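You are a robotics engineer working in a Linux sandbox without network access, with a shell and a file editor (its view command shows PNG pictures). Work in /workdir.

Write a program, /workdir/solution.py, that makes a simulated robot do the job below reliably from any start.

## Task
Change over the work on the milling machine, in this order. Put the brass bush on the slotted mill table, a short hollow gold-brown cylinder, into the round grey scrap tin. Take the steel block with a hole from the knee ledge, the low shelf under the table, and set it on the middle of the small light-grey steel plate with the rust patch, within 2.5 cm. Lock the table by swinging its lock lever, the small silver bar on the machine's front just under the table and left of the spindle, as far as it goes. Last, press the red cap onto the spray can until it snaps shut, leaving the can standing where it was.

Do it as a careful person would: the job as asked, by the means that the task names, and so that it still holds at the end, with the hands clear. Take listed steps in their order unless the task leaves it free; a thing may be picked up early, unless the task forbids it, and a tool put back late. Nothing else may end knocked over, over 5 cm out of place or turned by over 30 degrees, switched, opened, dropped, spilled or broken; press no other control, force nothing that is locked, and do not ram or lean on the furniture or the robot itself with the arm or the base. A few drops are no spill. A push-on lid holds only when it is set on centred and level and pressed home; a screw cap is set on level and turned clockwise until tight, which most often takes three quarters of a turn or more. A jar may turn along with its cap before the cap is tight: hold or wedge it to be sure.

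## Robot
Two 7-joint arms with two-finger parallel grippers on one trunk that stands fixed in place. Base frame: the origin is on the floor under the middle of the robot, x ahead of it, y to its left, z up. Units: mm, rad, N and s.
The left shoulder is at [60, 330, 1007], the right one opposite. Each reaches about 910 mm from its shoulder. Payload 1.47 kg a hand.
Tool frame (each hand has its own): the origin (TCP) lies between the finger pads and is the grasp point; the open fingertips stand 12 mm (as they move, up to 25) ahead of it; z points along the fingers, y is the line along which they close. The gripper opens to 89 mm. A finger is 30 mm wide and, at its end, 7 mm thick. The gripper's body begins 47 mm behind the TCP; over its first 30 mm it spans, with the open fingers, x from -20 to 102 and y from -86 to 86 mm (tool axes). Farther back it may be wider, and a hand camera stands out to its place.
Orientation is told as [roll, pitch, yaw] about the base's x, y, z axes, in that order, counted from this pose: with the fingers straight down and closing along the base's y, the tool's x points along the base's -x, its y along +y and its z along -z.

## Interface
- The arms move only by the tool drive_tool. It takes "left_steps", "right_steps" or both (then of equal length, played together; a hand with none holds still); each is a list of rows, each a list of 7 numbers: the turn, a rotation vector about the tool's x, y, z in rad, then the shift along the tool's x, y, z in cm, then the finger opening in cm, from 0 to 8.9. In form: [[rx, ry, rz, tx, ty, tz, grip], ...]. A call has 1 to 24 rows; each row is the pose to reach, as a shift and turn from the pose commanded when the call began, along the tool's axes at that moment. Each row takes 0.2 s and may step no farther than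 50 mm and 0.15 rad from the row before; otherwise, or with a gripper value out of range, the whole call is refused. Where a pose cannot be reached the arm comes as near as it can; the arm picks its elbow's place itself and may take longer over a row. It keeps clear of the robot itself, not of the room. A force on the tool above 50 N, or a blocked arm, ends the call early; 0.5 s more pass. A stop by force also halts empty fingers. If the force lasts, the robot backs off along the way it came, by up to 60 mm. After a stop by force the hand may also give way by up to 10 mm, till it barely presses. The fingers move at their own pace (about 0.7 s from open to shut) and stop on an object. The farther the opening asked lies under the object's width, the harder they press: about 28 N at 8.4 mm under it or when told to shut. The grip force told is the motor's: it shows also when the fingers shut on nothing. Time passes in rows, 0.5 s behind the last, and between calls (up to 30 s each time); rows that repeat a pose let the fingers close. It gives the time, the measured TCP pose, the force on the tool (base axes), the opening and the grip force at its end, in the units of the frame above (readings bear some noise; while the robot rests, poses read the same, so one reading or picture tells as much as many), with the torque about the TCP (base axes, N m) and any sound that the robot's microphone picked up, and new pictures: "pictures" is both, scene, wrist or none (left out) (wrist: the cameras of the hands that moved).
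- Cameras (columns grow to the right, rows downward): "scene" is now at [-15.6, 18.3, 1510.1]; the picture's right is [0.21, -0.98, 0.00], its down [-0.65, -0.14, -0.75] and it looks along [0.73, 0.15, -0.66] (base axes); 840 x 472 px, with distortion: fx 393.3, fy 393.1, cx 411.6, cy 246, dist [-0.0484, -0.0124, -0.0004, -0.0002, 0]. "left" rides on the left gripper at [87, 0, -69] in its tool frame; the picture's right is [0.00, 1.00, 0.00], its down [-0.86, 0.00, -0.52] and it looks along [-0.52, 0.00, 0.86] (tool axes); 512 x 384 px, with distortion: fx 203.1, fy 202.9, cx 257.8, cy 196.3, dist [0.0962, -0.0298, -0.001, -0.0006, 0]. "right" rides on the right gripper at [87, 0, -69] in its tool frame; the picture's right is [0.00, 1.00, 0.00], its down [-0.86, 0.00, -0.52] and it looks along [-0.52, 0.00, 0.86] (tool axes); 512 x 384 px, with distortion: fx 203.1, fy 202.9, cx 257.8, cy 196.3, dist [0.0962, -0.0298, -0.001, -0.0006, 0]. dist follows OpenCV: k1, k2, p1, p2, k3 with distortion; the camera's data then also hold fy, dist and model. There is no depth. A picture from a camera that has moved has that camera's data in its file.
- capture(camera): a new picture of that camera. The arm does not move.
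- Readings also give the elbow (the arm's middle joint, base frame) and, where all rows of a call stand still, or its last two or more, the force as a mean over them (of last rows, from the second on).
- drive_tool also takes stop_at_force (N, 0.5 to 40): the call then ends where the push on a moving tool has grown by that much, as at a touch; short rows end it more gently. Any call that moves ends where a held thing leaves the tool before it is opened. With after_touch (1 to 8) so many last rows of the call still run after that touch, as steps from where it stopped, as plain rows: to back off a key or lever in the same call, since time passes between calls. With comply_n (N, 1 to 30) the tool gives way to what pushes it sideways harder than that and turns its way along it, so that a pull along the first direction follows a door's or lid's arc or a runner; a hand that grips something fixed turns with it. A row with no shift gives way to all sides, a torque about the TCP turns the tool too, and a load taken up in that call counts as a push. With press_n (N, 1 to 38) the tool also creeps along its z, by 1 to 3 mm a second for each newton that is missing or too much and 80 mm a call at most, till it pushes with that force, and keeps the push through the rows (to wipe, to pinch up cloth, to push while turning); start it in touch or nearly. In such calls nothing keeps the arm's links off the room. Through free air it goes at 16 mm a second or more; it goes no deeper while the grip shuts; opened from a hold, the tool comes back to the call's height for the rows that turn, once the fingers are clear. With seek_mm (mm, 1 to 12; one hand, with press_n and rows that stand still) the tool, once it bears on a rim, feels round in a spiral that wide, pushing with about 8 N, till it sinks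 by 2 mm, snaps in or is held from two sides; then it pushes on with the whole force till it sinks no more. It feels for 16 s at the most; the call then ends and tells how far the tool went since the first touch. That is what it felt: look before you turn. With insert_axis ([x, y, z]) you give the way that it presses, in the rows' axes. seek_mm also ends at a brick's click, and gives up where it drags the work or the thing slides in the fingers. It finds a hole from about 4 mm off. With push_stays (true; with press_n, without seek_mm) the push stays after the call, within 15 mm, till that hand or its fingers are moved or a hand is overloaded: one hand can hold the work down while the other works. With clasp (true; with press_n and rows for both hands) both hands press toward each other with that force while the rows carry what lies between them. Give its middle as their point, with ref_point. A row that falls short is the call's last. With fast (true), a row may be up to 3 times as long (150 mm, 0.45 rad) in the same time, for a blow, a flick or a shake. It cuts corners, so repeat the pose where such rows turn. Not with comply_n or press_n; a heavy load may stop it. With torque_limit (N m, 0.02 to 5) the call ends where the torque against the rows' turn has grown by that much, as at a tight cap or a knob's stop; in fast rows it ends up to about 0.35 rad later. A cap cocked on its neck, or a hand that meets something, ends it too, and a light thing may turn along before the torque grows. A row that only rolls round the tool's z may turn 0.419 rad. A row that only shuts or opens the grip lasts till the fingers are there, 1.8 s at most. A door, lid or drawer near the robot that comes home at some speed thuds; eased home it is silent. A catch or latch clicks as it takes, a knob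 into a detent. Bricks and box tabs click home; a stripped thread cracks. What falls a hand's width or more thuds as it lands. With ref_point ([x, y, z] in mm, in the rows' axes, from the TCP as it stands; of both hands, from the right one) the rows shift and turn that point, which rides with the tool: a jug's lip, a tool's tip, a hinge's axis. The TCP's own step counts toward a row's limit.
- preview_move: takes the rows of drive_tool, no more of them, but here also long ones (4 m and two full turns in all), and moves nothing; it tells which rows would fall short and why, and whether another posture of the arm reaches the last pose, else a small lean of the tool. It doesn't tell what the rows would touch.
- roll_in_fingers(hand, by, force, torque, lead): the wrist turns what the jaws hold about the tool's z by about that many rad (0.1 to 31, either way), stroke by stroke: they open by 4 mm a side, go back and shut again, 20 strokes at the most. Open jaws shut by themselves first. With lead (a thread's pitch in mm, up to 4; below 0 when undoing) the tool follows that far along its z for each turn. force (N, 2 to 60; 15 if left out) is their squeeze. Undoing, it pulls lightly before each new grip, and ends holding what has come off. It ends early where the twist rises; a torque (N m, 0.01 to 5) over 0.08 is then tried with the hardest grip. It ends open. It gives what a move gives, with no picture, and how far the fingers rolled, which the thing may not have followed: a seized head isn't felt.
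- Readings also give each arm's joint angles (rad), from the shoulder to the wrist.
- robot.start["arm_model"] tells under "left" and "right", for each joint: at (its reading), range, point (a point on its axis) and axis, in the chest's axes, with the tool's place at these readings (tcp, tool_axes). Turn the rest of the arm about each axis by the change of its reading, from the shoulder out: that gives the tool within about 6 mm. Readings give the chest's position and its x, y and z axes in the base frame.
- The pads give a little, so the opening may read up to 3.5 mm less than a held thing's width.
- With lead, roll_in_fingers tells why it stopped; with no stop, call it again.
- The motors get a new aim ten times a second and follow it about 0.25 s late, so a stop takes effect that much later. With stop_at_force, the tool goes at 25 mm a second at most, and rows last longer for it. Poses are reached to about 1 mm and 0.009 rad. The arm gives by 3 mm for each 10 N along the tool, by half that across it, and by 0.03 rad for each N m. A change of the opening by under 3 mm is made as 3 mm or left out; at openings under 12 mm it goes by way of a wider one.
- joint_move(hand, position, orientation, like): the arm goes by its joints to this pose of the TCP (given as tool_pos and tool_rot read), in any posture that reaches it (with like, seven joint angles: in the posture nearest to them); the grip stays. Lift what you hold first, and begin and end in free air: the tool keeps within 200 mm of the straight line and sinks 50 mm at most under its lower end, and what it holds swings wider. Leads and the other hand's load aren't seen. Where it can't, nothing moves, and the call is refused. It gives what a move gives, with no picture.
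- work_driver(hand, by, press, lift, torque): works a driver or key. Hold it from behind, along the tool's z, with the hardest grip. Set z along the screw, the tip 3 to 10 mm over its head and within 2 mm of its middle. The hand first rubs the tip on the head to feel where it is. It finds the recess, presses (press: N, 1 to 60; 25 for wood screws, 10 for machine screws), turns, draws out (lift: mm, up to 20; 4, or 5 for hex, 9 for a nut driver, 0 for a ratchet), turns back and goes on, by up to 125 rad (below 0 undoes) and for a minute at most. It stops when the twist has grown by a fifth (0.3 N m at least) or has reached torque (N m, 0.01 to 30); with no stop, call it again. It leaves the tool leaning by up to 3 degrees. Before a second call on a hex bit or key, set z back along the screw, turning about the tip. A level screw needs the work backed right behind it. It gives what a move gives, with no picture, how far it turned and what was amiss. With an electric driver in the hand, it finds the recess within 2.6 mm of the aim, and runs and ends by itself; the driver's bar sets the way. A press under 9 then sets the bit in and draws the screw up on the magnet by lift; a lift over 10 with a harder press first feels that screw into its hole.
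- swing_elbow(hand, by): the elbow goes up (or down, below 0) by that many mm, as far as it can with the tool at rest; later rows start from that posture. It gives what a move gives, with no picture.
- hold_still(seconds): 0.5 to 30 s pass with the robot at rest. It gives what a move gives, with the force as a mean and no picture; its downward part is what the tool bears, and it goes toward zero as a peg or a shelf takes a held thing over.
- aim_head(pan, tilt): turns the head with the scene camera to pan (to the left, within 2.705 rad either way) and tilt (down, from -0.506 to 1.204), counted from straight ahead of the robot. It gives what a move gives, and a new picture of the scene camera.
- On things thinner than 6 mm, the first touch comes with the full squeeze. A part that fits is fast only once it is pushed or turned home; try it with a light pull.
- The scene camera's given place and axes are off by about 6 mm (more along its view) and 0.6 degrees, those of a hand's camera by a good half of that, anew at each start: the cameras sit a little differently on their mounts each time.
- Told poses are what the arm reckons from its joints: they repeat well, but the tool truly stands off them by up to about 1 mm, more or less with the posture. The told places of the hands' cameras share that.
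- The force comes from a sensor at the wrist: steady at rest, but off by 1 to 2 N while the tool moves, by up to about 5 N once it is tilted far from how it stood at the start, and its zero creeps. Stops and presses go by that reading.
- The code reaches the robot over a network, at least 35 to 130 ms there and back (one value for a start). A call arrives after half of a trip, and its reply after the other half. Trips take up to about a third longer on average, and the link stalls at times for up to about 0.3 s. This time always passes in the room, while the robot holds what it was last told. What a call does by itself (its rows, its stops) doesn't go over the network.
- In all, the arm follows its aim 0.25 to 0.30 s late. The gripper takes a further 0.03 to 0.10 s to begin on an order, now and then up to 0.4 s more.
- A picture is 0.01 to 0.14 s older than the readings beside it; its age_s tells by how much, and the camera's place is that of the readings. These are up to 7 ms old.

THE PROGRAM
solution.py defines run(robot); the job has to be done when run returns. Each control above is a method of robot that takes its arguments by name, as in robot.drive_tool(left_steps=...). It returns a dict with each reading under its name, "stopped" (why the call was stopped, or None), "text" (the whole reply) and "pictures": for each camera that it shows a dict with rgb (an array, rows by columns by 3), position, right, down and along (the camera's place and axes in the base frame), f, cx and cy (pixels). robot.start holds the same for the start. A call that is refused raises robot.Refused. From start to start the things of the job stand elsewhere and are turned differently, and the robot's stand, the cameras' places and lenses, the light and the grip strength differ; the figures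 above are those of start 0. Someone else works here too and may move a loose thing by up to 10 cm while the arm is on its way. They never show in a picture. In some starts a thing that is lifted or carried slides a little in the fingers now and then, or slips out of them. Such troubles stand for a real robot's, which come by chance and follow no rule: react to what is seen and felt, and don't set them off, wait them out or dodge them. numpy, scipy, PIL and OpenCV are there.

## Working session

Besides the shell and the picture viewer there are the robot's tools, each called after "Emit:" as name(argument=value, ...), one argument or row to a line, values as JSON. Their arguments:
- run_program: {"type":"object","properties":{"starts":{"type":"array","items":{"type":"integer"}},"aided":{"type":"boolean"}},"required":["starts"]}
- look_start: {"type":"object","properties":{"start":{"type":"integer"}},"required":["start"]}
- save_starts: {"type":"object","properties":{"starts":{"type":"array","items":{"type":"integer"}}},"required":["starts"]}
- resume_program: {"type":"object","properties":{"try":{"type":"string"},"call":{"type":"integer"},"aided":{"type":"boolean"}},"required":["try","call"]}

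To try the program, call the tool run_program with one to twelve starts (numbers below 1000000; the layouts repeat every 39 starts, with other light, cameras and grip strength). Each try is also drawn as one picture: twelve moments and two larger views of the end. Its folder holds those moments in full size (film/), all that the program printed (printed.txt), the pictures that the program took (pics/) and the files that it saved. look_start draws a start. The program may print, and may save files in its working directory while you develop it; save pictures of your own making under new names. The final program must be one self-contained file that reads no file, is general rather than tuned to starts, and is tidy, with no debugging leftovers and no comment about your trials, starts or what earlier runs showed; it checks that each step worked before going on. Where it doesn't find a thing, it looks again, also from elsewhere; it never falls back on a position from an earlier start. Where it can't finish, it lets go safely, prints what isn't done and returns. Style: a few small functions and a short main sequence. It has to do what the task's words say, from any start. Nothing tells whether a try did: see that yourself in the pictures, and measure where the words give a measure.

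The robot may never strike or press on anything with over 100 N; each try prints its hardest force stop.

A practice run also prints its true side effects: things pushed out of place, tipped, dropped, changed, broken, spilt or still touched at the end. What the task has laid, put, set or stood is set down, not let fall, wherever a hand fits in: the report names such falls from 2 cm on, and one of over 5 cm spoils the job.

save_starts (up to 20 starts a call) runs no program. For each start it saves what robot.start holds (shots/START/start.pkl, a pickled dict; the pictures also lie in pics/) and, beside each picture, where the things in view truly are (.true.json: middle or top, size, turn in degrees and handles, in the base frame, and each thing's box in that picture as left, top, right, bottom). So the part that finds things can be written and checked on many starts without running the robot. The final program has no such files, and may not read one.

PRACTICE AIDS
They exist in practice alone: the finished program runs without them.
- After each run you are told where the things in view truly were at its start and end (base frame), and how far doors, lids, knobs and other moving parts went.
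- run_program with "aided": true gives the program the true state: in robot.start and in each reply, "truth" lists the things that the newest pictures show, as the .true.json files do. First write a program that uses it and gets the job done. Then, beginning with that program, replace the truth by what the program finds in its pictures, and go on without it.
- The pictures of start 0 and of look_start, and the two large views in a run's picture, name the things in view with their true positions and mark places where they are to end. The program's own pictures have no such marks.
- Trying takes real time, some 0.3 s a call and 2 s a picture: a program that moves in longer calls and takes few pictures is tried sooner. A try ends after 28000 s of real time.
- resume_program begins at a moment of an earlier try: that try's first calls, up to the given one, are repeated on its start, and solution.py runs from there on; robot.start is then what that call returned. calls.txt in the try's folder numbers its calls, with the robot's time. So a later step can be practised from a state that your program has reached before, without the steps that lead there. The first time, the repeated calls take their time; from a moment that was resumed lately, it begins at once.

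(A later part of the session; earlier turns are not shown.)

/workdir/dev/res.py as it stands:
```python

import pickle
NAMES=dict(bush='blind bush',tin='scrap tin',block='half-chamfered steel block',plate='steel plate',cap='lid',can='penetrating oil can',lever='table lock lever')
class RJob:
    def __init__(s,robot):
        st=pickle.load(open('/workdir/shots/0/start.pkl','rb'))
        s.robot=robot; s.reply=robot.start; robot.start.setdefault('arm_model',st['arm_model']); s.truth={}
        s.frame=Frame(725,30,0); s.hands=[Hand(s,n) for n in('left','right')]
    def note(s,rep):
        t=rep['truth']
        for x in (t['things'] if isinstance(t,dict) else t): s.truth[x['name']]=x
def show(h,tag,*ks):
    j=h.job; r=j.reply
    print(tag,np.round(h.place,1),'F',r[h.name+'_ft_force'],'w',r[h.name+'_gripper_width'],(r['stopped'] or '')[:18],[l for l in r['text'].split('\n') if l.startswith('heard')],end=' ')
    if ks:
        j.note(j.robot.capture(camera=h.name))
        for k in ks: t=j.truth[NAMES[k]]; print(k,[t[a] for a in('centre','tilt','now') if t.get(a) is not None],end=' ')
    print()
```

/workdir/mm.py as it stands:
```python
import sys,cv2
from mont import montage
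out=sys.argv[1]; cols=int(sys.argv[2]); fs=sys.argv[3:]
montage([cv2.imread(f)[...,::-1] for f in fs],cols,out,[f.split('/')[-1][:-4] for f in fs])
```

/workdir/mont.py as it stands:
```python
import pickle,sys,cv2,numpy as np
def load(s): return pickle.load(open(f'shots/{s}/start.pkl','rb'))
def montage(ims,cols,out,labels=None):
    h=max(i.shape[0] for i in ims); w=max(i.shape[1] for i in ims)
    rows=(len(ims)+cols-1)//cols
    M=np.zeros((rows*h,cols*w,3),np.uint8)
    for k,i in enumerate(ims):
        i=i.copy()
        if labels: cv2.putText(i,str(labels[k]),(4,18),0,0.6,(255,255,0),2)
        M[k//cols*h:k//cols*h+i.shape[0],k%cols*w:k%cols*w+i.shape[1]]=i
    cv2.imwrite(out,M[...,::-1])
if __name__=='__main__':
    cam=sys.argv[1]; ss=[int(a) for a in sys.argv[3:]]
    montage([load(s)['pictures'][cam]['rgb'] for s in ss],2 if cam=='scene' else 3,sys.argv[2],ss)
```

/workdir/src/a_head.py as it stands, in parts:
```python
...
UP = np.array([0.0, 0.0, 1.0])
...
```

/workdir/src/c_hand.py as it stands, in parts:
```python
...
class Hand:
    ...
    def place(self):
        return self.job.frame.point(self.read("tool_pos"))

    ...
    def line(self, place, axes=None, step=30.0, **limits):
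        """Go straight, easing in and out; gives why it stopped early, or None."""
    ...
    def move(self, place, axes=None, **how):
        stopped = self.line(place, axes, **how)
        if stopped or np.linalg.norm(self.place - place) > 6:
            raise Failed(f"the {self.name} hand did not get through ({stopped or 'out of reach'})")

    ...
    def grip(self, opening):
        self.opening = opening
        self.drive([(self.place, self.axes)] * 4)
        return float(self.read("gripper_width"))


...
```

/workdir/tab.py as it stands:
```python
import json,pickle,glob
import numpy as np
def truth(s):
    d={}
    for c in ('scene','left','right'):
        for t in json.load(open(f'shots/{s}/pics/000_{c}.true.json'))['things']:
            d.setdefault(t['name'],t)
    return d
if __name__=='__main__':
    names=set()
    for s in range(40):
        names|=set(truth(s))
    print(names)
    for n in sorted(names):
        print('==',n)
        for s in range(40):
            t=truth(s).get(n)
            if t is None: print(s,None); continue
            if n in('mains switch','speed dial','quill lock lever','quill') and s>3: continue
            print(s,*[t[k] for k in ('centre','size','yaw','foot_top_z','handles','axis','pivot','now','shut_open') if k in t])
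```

Emit:
resume_program(
  try="006_start0",
  call=44,
  aided=true,
)

```text
start 0: the program ran to its end; ended at 101 s after 31 calls; force stops 1, the hardest at 53 N; side effects: none; picture: runs/008_start0/film.png
truly, at the start (base frame, mm): blind bush middle [665.0, 235.0, 978.0], turned -90.0 degrees; scrap tin middle [684.0, 383.0, 970.0], turned -37.0 degrees; half-chamfered steel block middle [509.0, 170.0, 746.0], turned -115.0 degrees; steel plate middle [665.0, 235.0, 948.0], turned -90.0 degrees; table lock lever middle [570.0, 165.0, 815.0], turned to 0.0 degrees (shut 0.0, open 70.0); penetrating oil can middle [745.0, -270.0, 1021.0], turned -165.0 degrees; mains switch middle [558.0, -25.0, 1422.0], turned to 90.0 degrees (shut 0.0, open 90.0); speed dial middle [558.0, -25.0, 1475.0], turned to 0.0 degrees (shut -50.0, open 50.0); quill lock lever middle [693.0, -98.0, 1332.0], turned to 0.0 degrees (shut 0.0, open 80.0); quill middle [725.0, 30.0, 1292.0], slid to -0.0 (shut 0.0, open 60.0); lid middle [605.0, -130.0, 963.0], turned -90.0 degrees; spindle middle [725.0, 30.0, 1168.0], turned to 0.0 degrees (shut 0.0, open 360.0)
truly, at the end (base frame, mm): blind bush middle [685.0, 383.0, 974.0], turned -76.0 degrees; scrap tin middle [684.0, 383.0, 970.0], turned -37.0 degrees; half-chamfered steel block middle [665.0, 236.0, 974.0], turned -46.0 degrees; steel plate middle [665.0, 235.0, 948.0], turned -90.0 degrees; table lock lever middle [570.0, 172.0, 806.0], turned to 70.0 degrees (shut 0.0, open 70.0); penetrating oil can middle [745.0, -270.0, 1021.0], turned -165.0 degrees; orange air gun trigger middle [517.0, -34.0, 738.0], turned to -0.0 degrees (shut 0.0, open 14.0); air blow gun middle [502.0, -1.0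, 739.0], turned -94.0 degrees; cross feed handwheel middle [406.0, 27.0, 645.0], turned to 0.0 degrees (shut 0.0, open 360.0); saddle middle [715.0, 25.0, 806.0], slid to 0.0 (shut -20.0, open 40.0); mill table middle [699.0, 54.0, 911.0], slid to 0.0 (shut -60.0, open 60.0); saddle lock lever middle [563.0, -172.0, 805.0], turned to 0.0 degrees (shut 0.0, open 70.0); lid middle [605.0, -130.0, 963.0], turned -90.0 degrees
truly, parts that move: table lock lever turns from 0 (shut) to 70 (open) degrees: 0 at the start, 0 to 70 on the way, 70 at the end; mains switch turns from 0 (shut) to 90 (open) degrees: 90 at the start, 90 to 90 on the way, 90 at the end; speed dial turns from -50 (shut) to 50 (open) degrees: 0 at the start, 0 to 0 on the way, 0 at the end; quill lock lever turns from 0 (shut) to 80 (open) degrees: 0 at the start, 0 to 0 on the way, 0 at the end; quill slides from 0 (shut) to 60 (open) mm: -0 at the start, -0 to -0 on the way, -0 at the end; spindle turns from 0 (shut) to 360 (open) degrees: 0 at the start, 0 to 0 on the way, 0 at the end; orange air gun trigger turns from 0 (shut) to 14 (open) degrees: -0 at the start, -0 to -0 on the way, -0 at the end; cross feed handwheel turns from 0 (shut) to 360 (open) degrees: 0 at the start, 0 to 0 on the way, 0 at the end
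0 [-175.7   83.3  837.6] F [-1.2, 0.6, 2.7] w 0.0  [] lever [[570.0, 165.0, 815.0], 0.5] 
15 [-174.4   84.8  826. ] F [0.5, -0.2, 6.1] w 0.0  [] lever [[570.0, 165.0, 813.0], 12.0] 
30 [-174.6   89.1  810. ] F [2.4, -1.0, 6.1] w 0.0  [] lever [[570.0, 166.0, 810.0], 28.5] 
45 [-175.1   97.3  797.7] F [1.0, -4.5, 7.4] w 0.0  [] lever [[570.0, 168.0, 808.0], 44.0] 
54 [-175.4  101.1  793.7] F [-2.3, -13.6, 12.4] w 0.0  [] lever [[570.0, 169.0, 807.0], 50.7] 
56 [-175.5  103.5  791.1] F [-3.9, -19.7, 14.7] w 0.0  [] lever [[570.0, 169.0, 807.0], 55.2] 
58 [-175.4  105.6  789.7] F [-5.1, -25.0, 15.1] w 0.0  [] lever [[570.0, 170.0, 807.0], 58.4] 
60 [-175.4  107.4  788.6] F [-5.5, -28.7, 15.0] w 0.0  [] lever [[570.0, 170.0, 806.0], 61.0] 
62 [-175.5  109.3  787.4] F [-6.1, -32.0, 14.7] w 0.0  [] lever [[570.0, 171.0, 806.0], 64.1] 
64 [-175.5  113.   785.2] F [-4.8, -32.5, 12.5] w 0.0  [] lever [[570.0, 171.0, 806.0], 69.5] 
66 [-175.5  113.4  785.1] F [-4.7, -34.7, 10.5] w 0.0  [] lever [[570.0, 172.0, 806.0], 70.0] 
68 [-175.5  113.4  785. ] F [-6.7, -41.2, 11.6] w 0.0  [] lever [[570.0, 172.0, 806.0], 70.0] 
70 [-176.3  113.9  785.5] F [-3.7, -3.3, 4.5] w 0.0 stopped in row 1 ( [] lever [[570.0, 172.0, 806.0], 70.0] 
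back [-248.4  102.4  795.8] F [-1.1, 0.3, 1.7] w 0.0  [] lever [[570.0, 172.0, 806.0], 70.0]
```

```bash
cd /workdir; cat > dev/x2.py <<'E'
def run(robot):
    j=RJob(robot); h=j.hands[1]; h.opening=0; a=h.axes; p0=h.place+[-1,1,0]
    for off in ([0,12,0],[9,0,0],[0,-7,0],[-5,0,0],[0,4,0],[2.5,0,0]):
        h.move(p0+off,a); st=h.line(np.r_[(p0+off)[:2],1085],a,stop_at_force=3,step=5); show(h,f'{off}','cap','can')
        for k in range(3):
            h.line(h.place-5*UP,h.axes,step=2); show(h,'  press','cap','can')
            if 'snap' in j.reply['text']: h.grip(89); h.line(h.place+60*UP); show(h,'end','cap','can'); return
        h.line(np.r_[h.place[:2],p0[2]],a,step=10)
E
cat src/a_head.py src/b_geom.py src/c_hand.py dev/res.py dev/x2.py > solution.py
```

```text
(no output)
```

Emit:
resume_program(
  try="006_start0",
  call=74,
  aided=true,
)

```text
start 0: the program ran to its end; ended at 192 s after 62 calls; force stops 0; side effects: none; picture: runs/009_start0/film.png
truly, at the start (base frame, mm): blind bush middle [665.0, 235.0, 978.0], turned -90.0 degrees; scrap tin middle [684.0, 383.0, 970.0], turned -37.0 degrees; half-chamfered steel block middle [509.0, 170.0, 746.0], turned -115.0 degrees; steel plate middle [665.0, 235.0, 948.0], turned -90.0 degrees; table lock lever middle [570.0, 165.0, 815.0], turned to 0.0 degrees (shut 0.0, open 70.0); penetrating oil can middle [745.0, -270.0, 1021.0], turned -165.0 degrees; mains switch middle [558.0, -25.0, 1422.0], turned to 90.0 degrees (shut 0.0, open 90.0); speed dial middle [558.0, -25.0, 1475.0], turned to 0.0 degrees (shut -50.0, open 50.0); quill lock lever middle [693.0, -98.0, 1332.0], turned to 0.0 degrees (shut 0.0, open 80.0); quill middle [725.0, 30.0, 1292.0], slid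 to -0.0 (shut 0.0, open 60.0); lid middle [605.0, -130.0, 963.0], turned -90.0 degrees; spindle middle [725.0, 30.0, 1168.0], turned to 0.0 degrees (shut 0.0, open 360.0)
truly, at the end (base frame, mm): blind bush middle [685.0, 383.0, 974.0], turned -76.0 degrees; scrap tin middle [684.0, 383.0, 970.0], turned -37.0 degrees; half-chamfered steel block middle [665.0, 236.0, 974.0], turned -46.0 degrees; steel plate middle [665.0, 235.0, 948.0], turned -90.0 degrees; table lock lever middle [570.0, 170.0, 806.0], turned to 61.7 degrees (shut 0.0, open 70.0); penetrating oil can middle [746.0, -268.0, 1021.0], turned -168.0 degrees; lid middle [746.0, -268.0, 1093.0], turned -116.0 degrees; flat file middle [731.0, -376.0, 947.0], turned -94.0 degrees; quill lock lever middle [693.0, -98.0, 1332.0], turned to 0.0 degrees (shut 0.0, open 80.0); spindle middle [725.0, 30.0, 1168.0], turned to 0.0 degrees (shut 0.0, open 360.0); quill middle [725.0, 30.0, 1292.0], slid to -0.0 (shut 0.0, open 60.0); right table handwheel middle [678.0, -486.0, 858.0], turned to 0.0 degrees (shut 0.0, open 360.0); saddle lock lever middle [563.0, -172.0, 805.0], turned to 0.0 degrees (shut 0.0, open 70.0); mill table middle [699.0, 54.0, 911.0], slid to 0.0 (shut -60.0, open 60.0); mains switch middle [558.0, -25.0, 1422.0], turned to 90.0 degrees (shut 0.0, open 90.0); speed dial middle [558.0, -25.0, 1475.0], turned to 0.0 degrees (shut -50.0, open 50.0)
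truly, parts that move: table lock lever turns from 0 (shut) to 70 (open) degrees: 0 at the start, 0 to 61.7 on the way, 61.7 at the end; mains switch turns from 0 (shut) to 90 (open) degrees: 90 at the start, 90 to 90 on the way, 90 at the end; speed dial turns from -50 (shut) to 50 (open) degrees: 0 at the start, 0 to 0 on the way, 0 at the end; quill lock lever turns from 0 (shut) to 80 (open) degrees: 0 at the start, 0 to 0 on the way, 0 at the end; quill slides from 0 (shut) to 60 (open) mm: -0 at the start, -0 to -0 on the way, -0 at the end; spindle turns from 0 (shut) to 360 (open) degrees: 0 at the start, 0 to 0 on the way, 0 at the end; orange air gun trigger turns from 0 (shut) to 14 (open) degrees: -0 at the start, -0 to -0 on the way, -0 at the end; cross feed handwheel turns from 0 (shut) to 360 (open) degrees: 0 at the start, 0 to 0 on the way, 0 at the end
 [-2.4, 1.1, 3.3] w 65.1  [] cap [[752.0, -269.0, 1096.0], 0] can [[750.0, -267.0, 1021.0], 0] 
  press [  21.9 -299.5 1102.4] F [-1.0, 1.1, 5.5] w 65.1  [] cap [[753.0, -270.0, 1094.0], 0] can [[752.0, -269.0, 1021.0], 0] 
[0, -7, 0] [  13.6 -306.1 1112.6] F [-0.5, 0.9, 1.3] w 65.1 stopped in row 13  [] cap [[744.0, -276.0, 1105.0], 1] can [[752.0, -270.0, 1021.0], 0] 
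  press [  12.8 -305.4 1110.4] F [0.3, 1.2, 4.2] w 65.1  [] cap [[744.0, -275.0, 1102.0], 1] can [[751.0, -270.0, 1021.0], 1] 
  press [  12.9 -305.7 1103.6] F [-0.5, 1.5, 3.1] w 65.1  [] cap [[744.0, -275.0, 1095.0], 0] can [[746.0, -273.0, 1021.0], 0] 
  press [  12.6 -307.3 1102.2] F [-0.2, 1.1, 6.7] w 65.1  [] cap [[743.0, -277.0, 1094.0], 0] can [[744.0, -277.0, 1021.0], 0] 
[-5, 0, 0] [   8.7 -300.6 1108.6] F [-1.1, 0.0, 1.0] w 65.1 stopped in row 13  [] cap [[739.0, -270.0, 1100.0], 0] can [[741.0, -274.0, 1021.0], 0] 
  press [   7.8 -300.4 1104.5] F [-0.5, -0.6, 2.6] w 65.1  [] cap [[739.0, -270.0, 1096.0], 1] can [[741.0, -274.0, 1021.0], 0] 
  press [   8.7 -300.8 1102.3] F [-0.5, -1.5, 6.6] w 65.1  [] cap [[739.0, -271.0, 1094.0], 1] can [[741.0, -273.0, 1021.0], 0] 
  press [   8.4 -300.9 1102. ] F [0.8, -1.4, 10.2] w 65.1  [] cap [[739.0, -271.0, 1094.0], 1] can [[741.0, -273.0, 1021.0], 0] 
[0, 4, 0] [  13.5 -296.7 1108.1] F [-1.0, 0.1, 1.3] w 65.1 stopped in row 13  [] cap [[744.0, -266.0, 1100.0], 0] can [[742.0, -270.0, 1021.0], 0] 
  press [  12.9 -297.  1104.7] F [-1.8, -1.3, 3.8] w 65.1  [] cap [[743.0, -267.0, 1096.0], 0] can [[742.0, -270.0, 1021.0], 0] 
  press [  13.  -295.7 1102.1] F [-0.7, -0.5, 7.1] w 65.1  [] cap [[744.0, -266.0, 1094.0], 0] can [[744.0, -266.0, 1021.0], 0] 
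  press [  12.9 -295.7 1101.8] F [-1.4, -0.6, 10.5] w 65.1  [] cap [[744.0, -266.0, 1094.0], 1] can [[744.0, -266.0, 1021.0], 0] 
[2.5, 0, 0] [  15.5 -298.8 1103.3] F [-0.8, 1.3, 1.2] w 65.1 stopped in row 14  [] cap [[746.0, -270.0, 1095.0], 0] can [[746.0, -268.0, 1021.0], 1] 
  press [  15.8 -299.3 1102.8] F [-1.3, 2.1, 4.6] w 65.1  [] cap [[746.0, -269.0, 1094.0], 0] can [[746.0, -268.0, 1021.0], 1] 
  press [  15.4 -298.9 1102.1] F [-2.0, 2.6, 9.0] w 65.1  [] cap [[746.0, -269.0, 1094.0], 1] can [[746.0, -268.0, 1021.0], 0] 
  press [  14.9 -298.6 1101.3] F [-1.4, 3.3, 13.3] w 65.1  ['heard: snap'] cap [[746.0, -268.0, 1093.0], 0] can [[746.0, -268.0, 1021.0], 0] 
end [  16.1 -300.4 1149.8] F [-1.2, 0.3, 1.4] w 88.9  [] cap [[746.0, -268.0, 1093.0], 0] can [[746.0, -268.0, 1021.0], 0]
```

```bash
cd /workdir; head -9 runs/009_start0/printed.txt | cut -c1-200
```

```text
[0, 12, 0] [  13.5 -289.3 1113. ] F [-0.8, -0.4, 1.5] w 65.1 stopped in row 12  [] cap [[744.0, -259.0, 1105.0], 0] can [[745.0, -269.0, 1021.0], 1] 
  press [  13.6 -290.2 1111.2] F [-0.8, -1.4, 4.3] w 65.1  [] cap [[744.0, -260.0, 1103.0], 0] can [[745.0, -269.0, 1021.0], 1] 
  press [  13.2 -288.8 1103.7] F [-0.7, -0.6, 2.9] w 65.1  [] cap [[744.0, -259.0, 1095.0], 0] can [[744.0, -262.0, 1021.0], 0] 
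  press [  13.4 -290.  1102.2] F [-1.0, -0.9, 6.6] w 65.1  [] cap [[744.0, -260.0, 1094.0], 0] can [[744.0, -262.0, 1021.0], 0] 
[9, 0, 0] [  21.3 -299.3 1113.9] F [-1.6, 0.8, 1.4] w 65.1 stopped in row 12  [] cap [[752.0, -269.0, 1106.0], 0] can [[744.0, -262.0, 1021.0], 0] 
  press [  21.4 -299.2 1111.4] F [-2.5, 1.3, 4.5] w 65.1  [] cap [[752.0, -269.0, 1103.0], 0] can [[746.0, -263.0, 1021.0], 1] 
  press [  21.6 -299.6 1104.6] F [-2.4, 1.1, 3.3] w 65.1  [] cap [[752.0, -269.0, 1096.0], 0] can [[750.0, -267.0, 1021.0], 0] 
  press [  21.9 -299.5 1102.4] F [-1.0, 1.1, 5.5] w 65.1  [] cap [[753.0, -270.0, 1094.0], 0] can [[752.0, -269.0, 1021.0], 0] 
[0, -7, 0] [  13.6 -306.1 1112.6] F [-0.5, 0.9, 1.3] w 65.1 stopped in row 13  [] cap [[744.0, -276.0, 1105.0], 1] can [[752.0, -270.0, 1021.0], 0] 
```

```bash
cd /workdir; df -h . | tail -1; python - <<'E'
from mont import load
s=load(0); print(s.keys()); print({k:(v if k!='rgb' else v.shape) for k,v in s['pictures']['left'].items()})
from tab import truth
import json
print(json.dumps(json.load(open('shots/0/pics/000_scene.true.json')))[:2500])
print([ (i,round(load(i)['head pan, tilt'][0],2),round(load(i)['head pan, tilt'][1],2)) for i in range(40)])
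E
python mm.py v/d.png 3 runs/004_start0/pics/*_{left,right}.png; ls runs/004_start0/pics runs/003_start0/pics | grep png
```

```text
/dev/vda        252G  1.7G   80G   2% /
dict_keys(['stopped', 'text', 'clock', 'left_tool_pos', 'left_tool_rot', 'left_ft_force', 'left_moment', 'left_gripper_width', 'left_finger_force', 'left_joint angles', 'left_elbow', 'right_tool_pos', 'right_tool_rot', 'right_ft_force', 'right_moment', 'right_gripper_width', 'right_finger_force', 'right_joint angles', 'right_elbow', 'chest position', 'chest axes', 'head pan, tilt', 'pictures', 'arm_model'])
{'position': array([ 244.7,  207.1, 1337.3]), 'right': array([3.8e-03, 1.0e+00, 3.0e-04]), 'down': array([ 0.8561, -0.0034,  0.5168]), 'along': array([ 0.5168, -0.0017, -0.8561]), 'f': 203.1, 'cx': 257.8, 'cy': 196.3, 'fy': 202.9, 'dist': array([ 0.0962, -0.0298, -0.001 , -0.0006,  0.    ]), 'model': 'radial', 'age_s': 0.071, 'rgb': (384, 512, 3)}
{"time_s": 0.0, "things": [{"name": "blind bush", "centre": [665.0, 235.0, 978.0], "size": [42.0, 42.0, 45.0], "yaw": -90.0, "tilt": 0, "foot_top_z": [956.0, 1001.0], "box": [371, 201, 390, 228]}, {"name": "scrap tin", "centre": [684.0, 383.0, 970.0], "size": [86.0, 84.0, 60.0], "yaw": -37.0, "tilt": 0, "foot_top_z": [940.0, 1000.0], "box": [302, 184, 341, 225]}, {"name": "half-chamfered steel block", "centre": [509.0, 170.0, 746.0], "size": [42.0, 42.0, 36.0], "yaw": -115.0, "tilt": 0, "foot_top_z": [728.0, 764.0], "box": [382, 324, 406, 353]}, {"name": "steel plate", "centre": [665.0, 235.0, 948.0], "size": [100.0, 140.0, 16.0], "yaw": -90.0, "tilt": 0, "foot_top_z": [940.0, 956.0], "box": [350, 202, 410, 251]}, {"name": "table lock lever", "centre": [570.0, 165.0, 815.0], "handles": [[561.0, 130.0, 815.0]], "moves": "turns", "axis": [1.0, 0.0, 0.0],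 "pivot": [570.0, 175.0, 815.0], "now": 0.0, "shut_open": [0.0, 70.0], "box": [393, 292, 423, 308]}, {"name": "penetrating oil can", "centre": [745.0, -270.0, 1021.0], "size": [66.0, 66.0, 162.0], "yaw": -165.0, "tilt": 0, "foot_top_z": [940.0, 1101.0], "box": [589, 205, 633, 247]}, {"name": "mains switch", "centre": [558.0, -25.0, 1422.0], "handles": [[551.0, -25.0, 1422.0]], "moves": "turns", "axis": [1.0, 0.0, 0.0], "pivot": [565.0, -25.0, 1422.0], "now": 90.0, "shut_open": [0.0, 90.0], "box": [530, -10, 561, 20]}, {"name": "speed dial", "centre": [558.0, -25.0, 1475.0], "handles": [[551.0, -25.0, 1475.0]], "moves": "turns", "axis": [1.0, 0.0, 0.0], "pivot": [565.0, -25.0, 1475.0], "now": 0.0, "shut_open": [-50.0, 50.0], "box": [539, -49, 569, -24]}, {"name": "quill lock lever", "centre": [693.0, -98.0, 1332.0], "handles": [[635.0, -117.0, 1390.0]], "moves": "turns", "axis": [0.0, -1.0, 0.0], "pivot": [700.0, -115.0, 1325.0], "now": 0.0, "shut_open": [0.0, 80.0], "box": [538, 9, 616, 77]}, {"name": "quill", "centre": [725.0, 30.0, 1292.0], "moves": "slides", "axis": [0.0, 0.0, -1.0], "now": -0.0, "shut_open": [0.0, 60.0], "box": [456, 73, 525, 115]}, {"name": "lid", "centre": [605.0, -130.0, 963.0], "size": [66.0, 66.0, 46.0], "yaw": -90.0, "tilt": 0, "foot_top_z": [940.0, 985.0], "box": [528, 245, 565, 282]}, {"name": "spindle", "centre": [725.0, 30.0, 1168.0], "moves": "turns", "axis": [0.0, 0.0, -1.0], "pivot": [725.0, 30.0, 1170.0], "now": 0.0, "shut_open": [0.0, 360.0], "box": [448, 99, 529, 191]}]}
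[(0, 0.21, 0.73), (1, 0.16, 0.75), (2, -0.06, 0.73), (3, 0.07, 0.86), (4, 0.18, 0.67), (5, -0.15, 0.75), (6, -0.04, 0.62), (7, -0.43, 0.64), (8, 0.11, 0.86), (9, 0.29, 0.65), (10, 0.25, 0.79), (11, 0.25, 0.65), (12, 0.14, 0.88), (13, 0.13, 0.91), (14, 0.13, 0.81), (15, 0.14, 0.66), (16, 0.09, 0.61), (17, 0.26, 0.65), (18, 0.2, 0.65), (19, 0.18, 0.83), (20, -0.7, 0.76), (21, 0.15, 0.83), (22, 0.02, 0.83), (23, 0.28, 0.59), (24, 0.22, 0.89), (25, 0.09, 0.81), (26, 0.28, 0.68), (27, 0.17, 0.69), (28, 0.08, 0.74), (29, 0.19, 0.8), (30, -0.09, 0.75), (31, 0.2, 0.56), (32, -0.13, 0.73), (33, -0.08, 0.59), (34, -0.16, 0.77), (35, 0.19, 0.73), (36, 0.05, 0.79), (37, -0.05, 0.82), (38, -0.11, 0.75), (39, 0.22, 0.69)]
000_left.png
000_right.png
000_scene.png
004_scene.png
005_scene.png
006_scene.png
007_scene.png
008_scene.png
010_left.png
012_left.png
016_left.png
018_left.png
019_scene.png
021_left.png
026_left.png
028_left.png
029_scene.png
031_right.png
033_right.png
037_right.png
038_scene.png
040_right.png
041_scene.png
000_left.png
000_right.png
000_scene.png
005_scene.png
006_left.png
007_right.png
010_right.png
013_right.png
014_scene.png
016_right.png
017_left.png
021_left.png
023_left.png
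025_left.png
029_left.png
030_scene.png
035_left.png
037_left.png
039_left.png
041_right.png
044_right.png
046_right.png
047_scene.png
050_right.png
```

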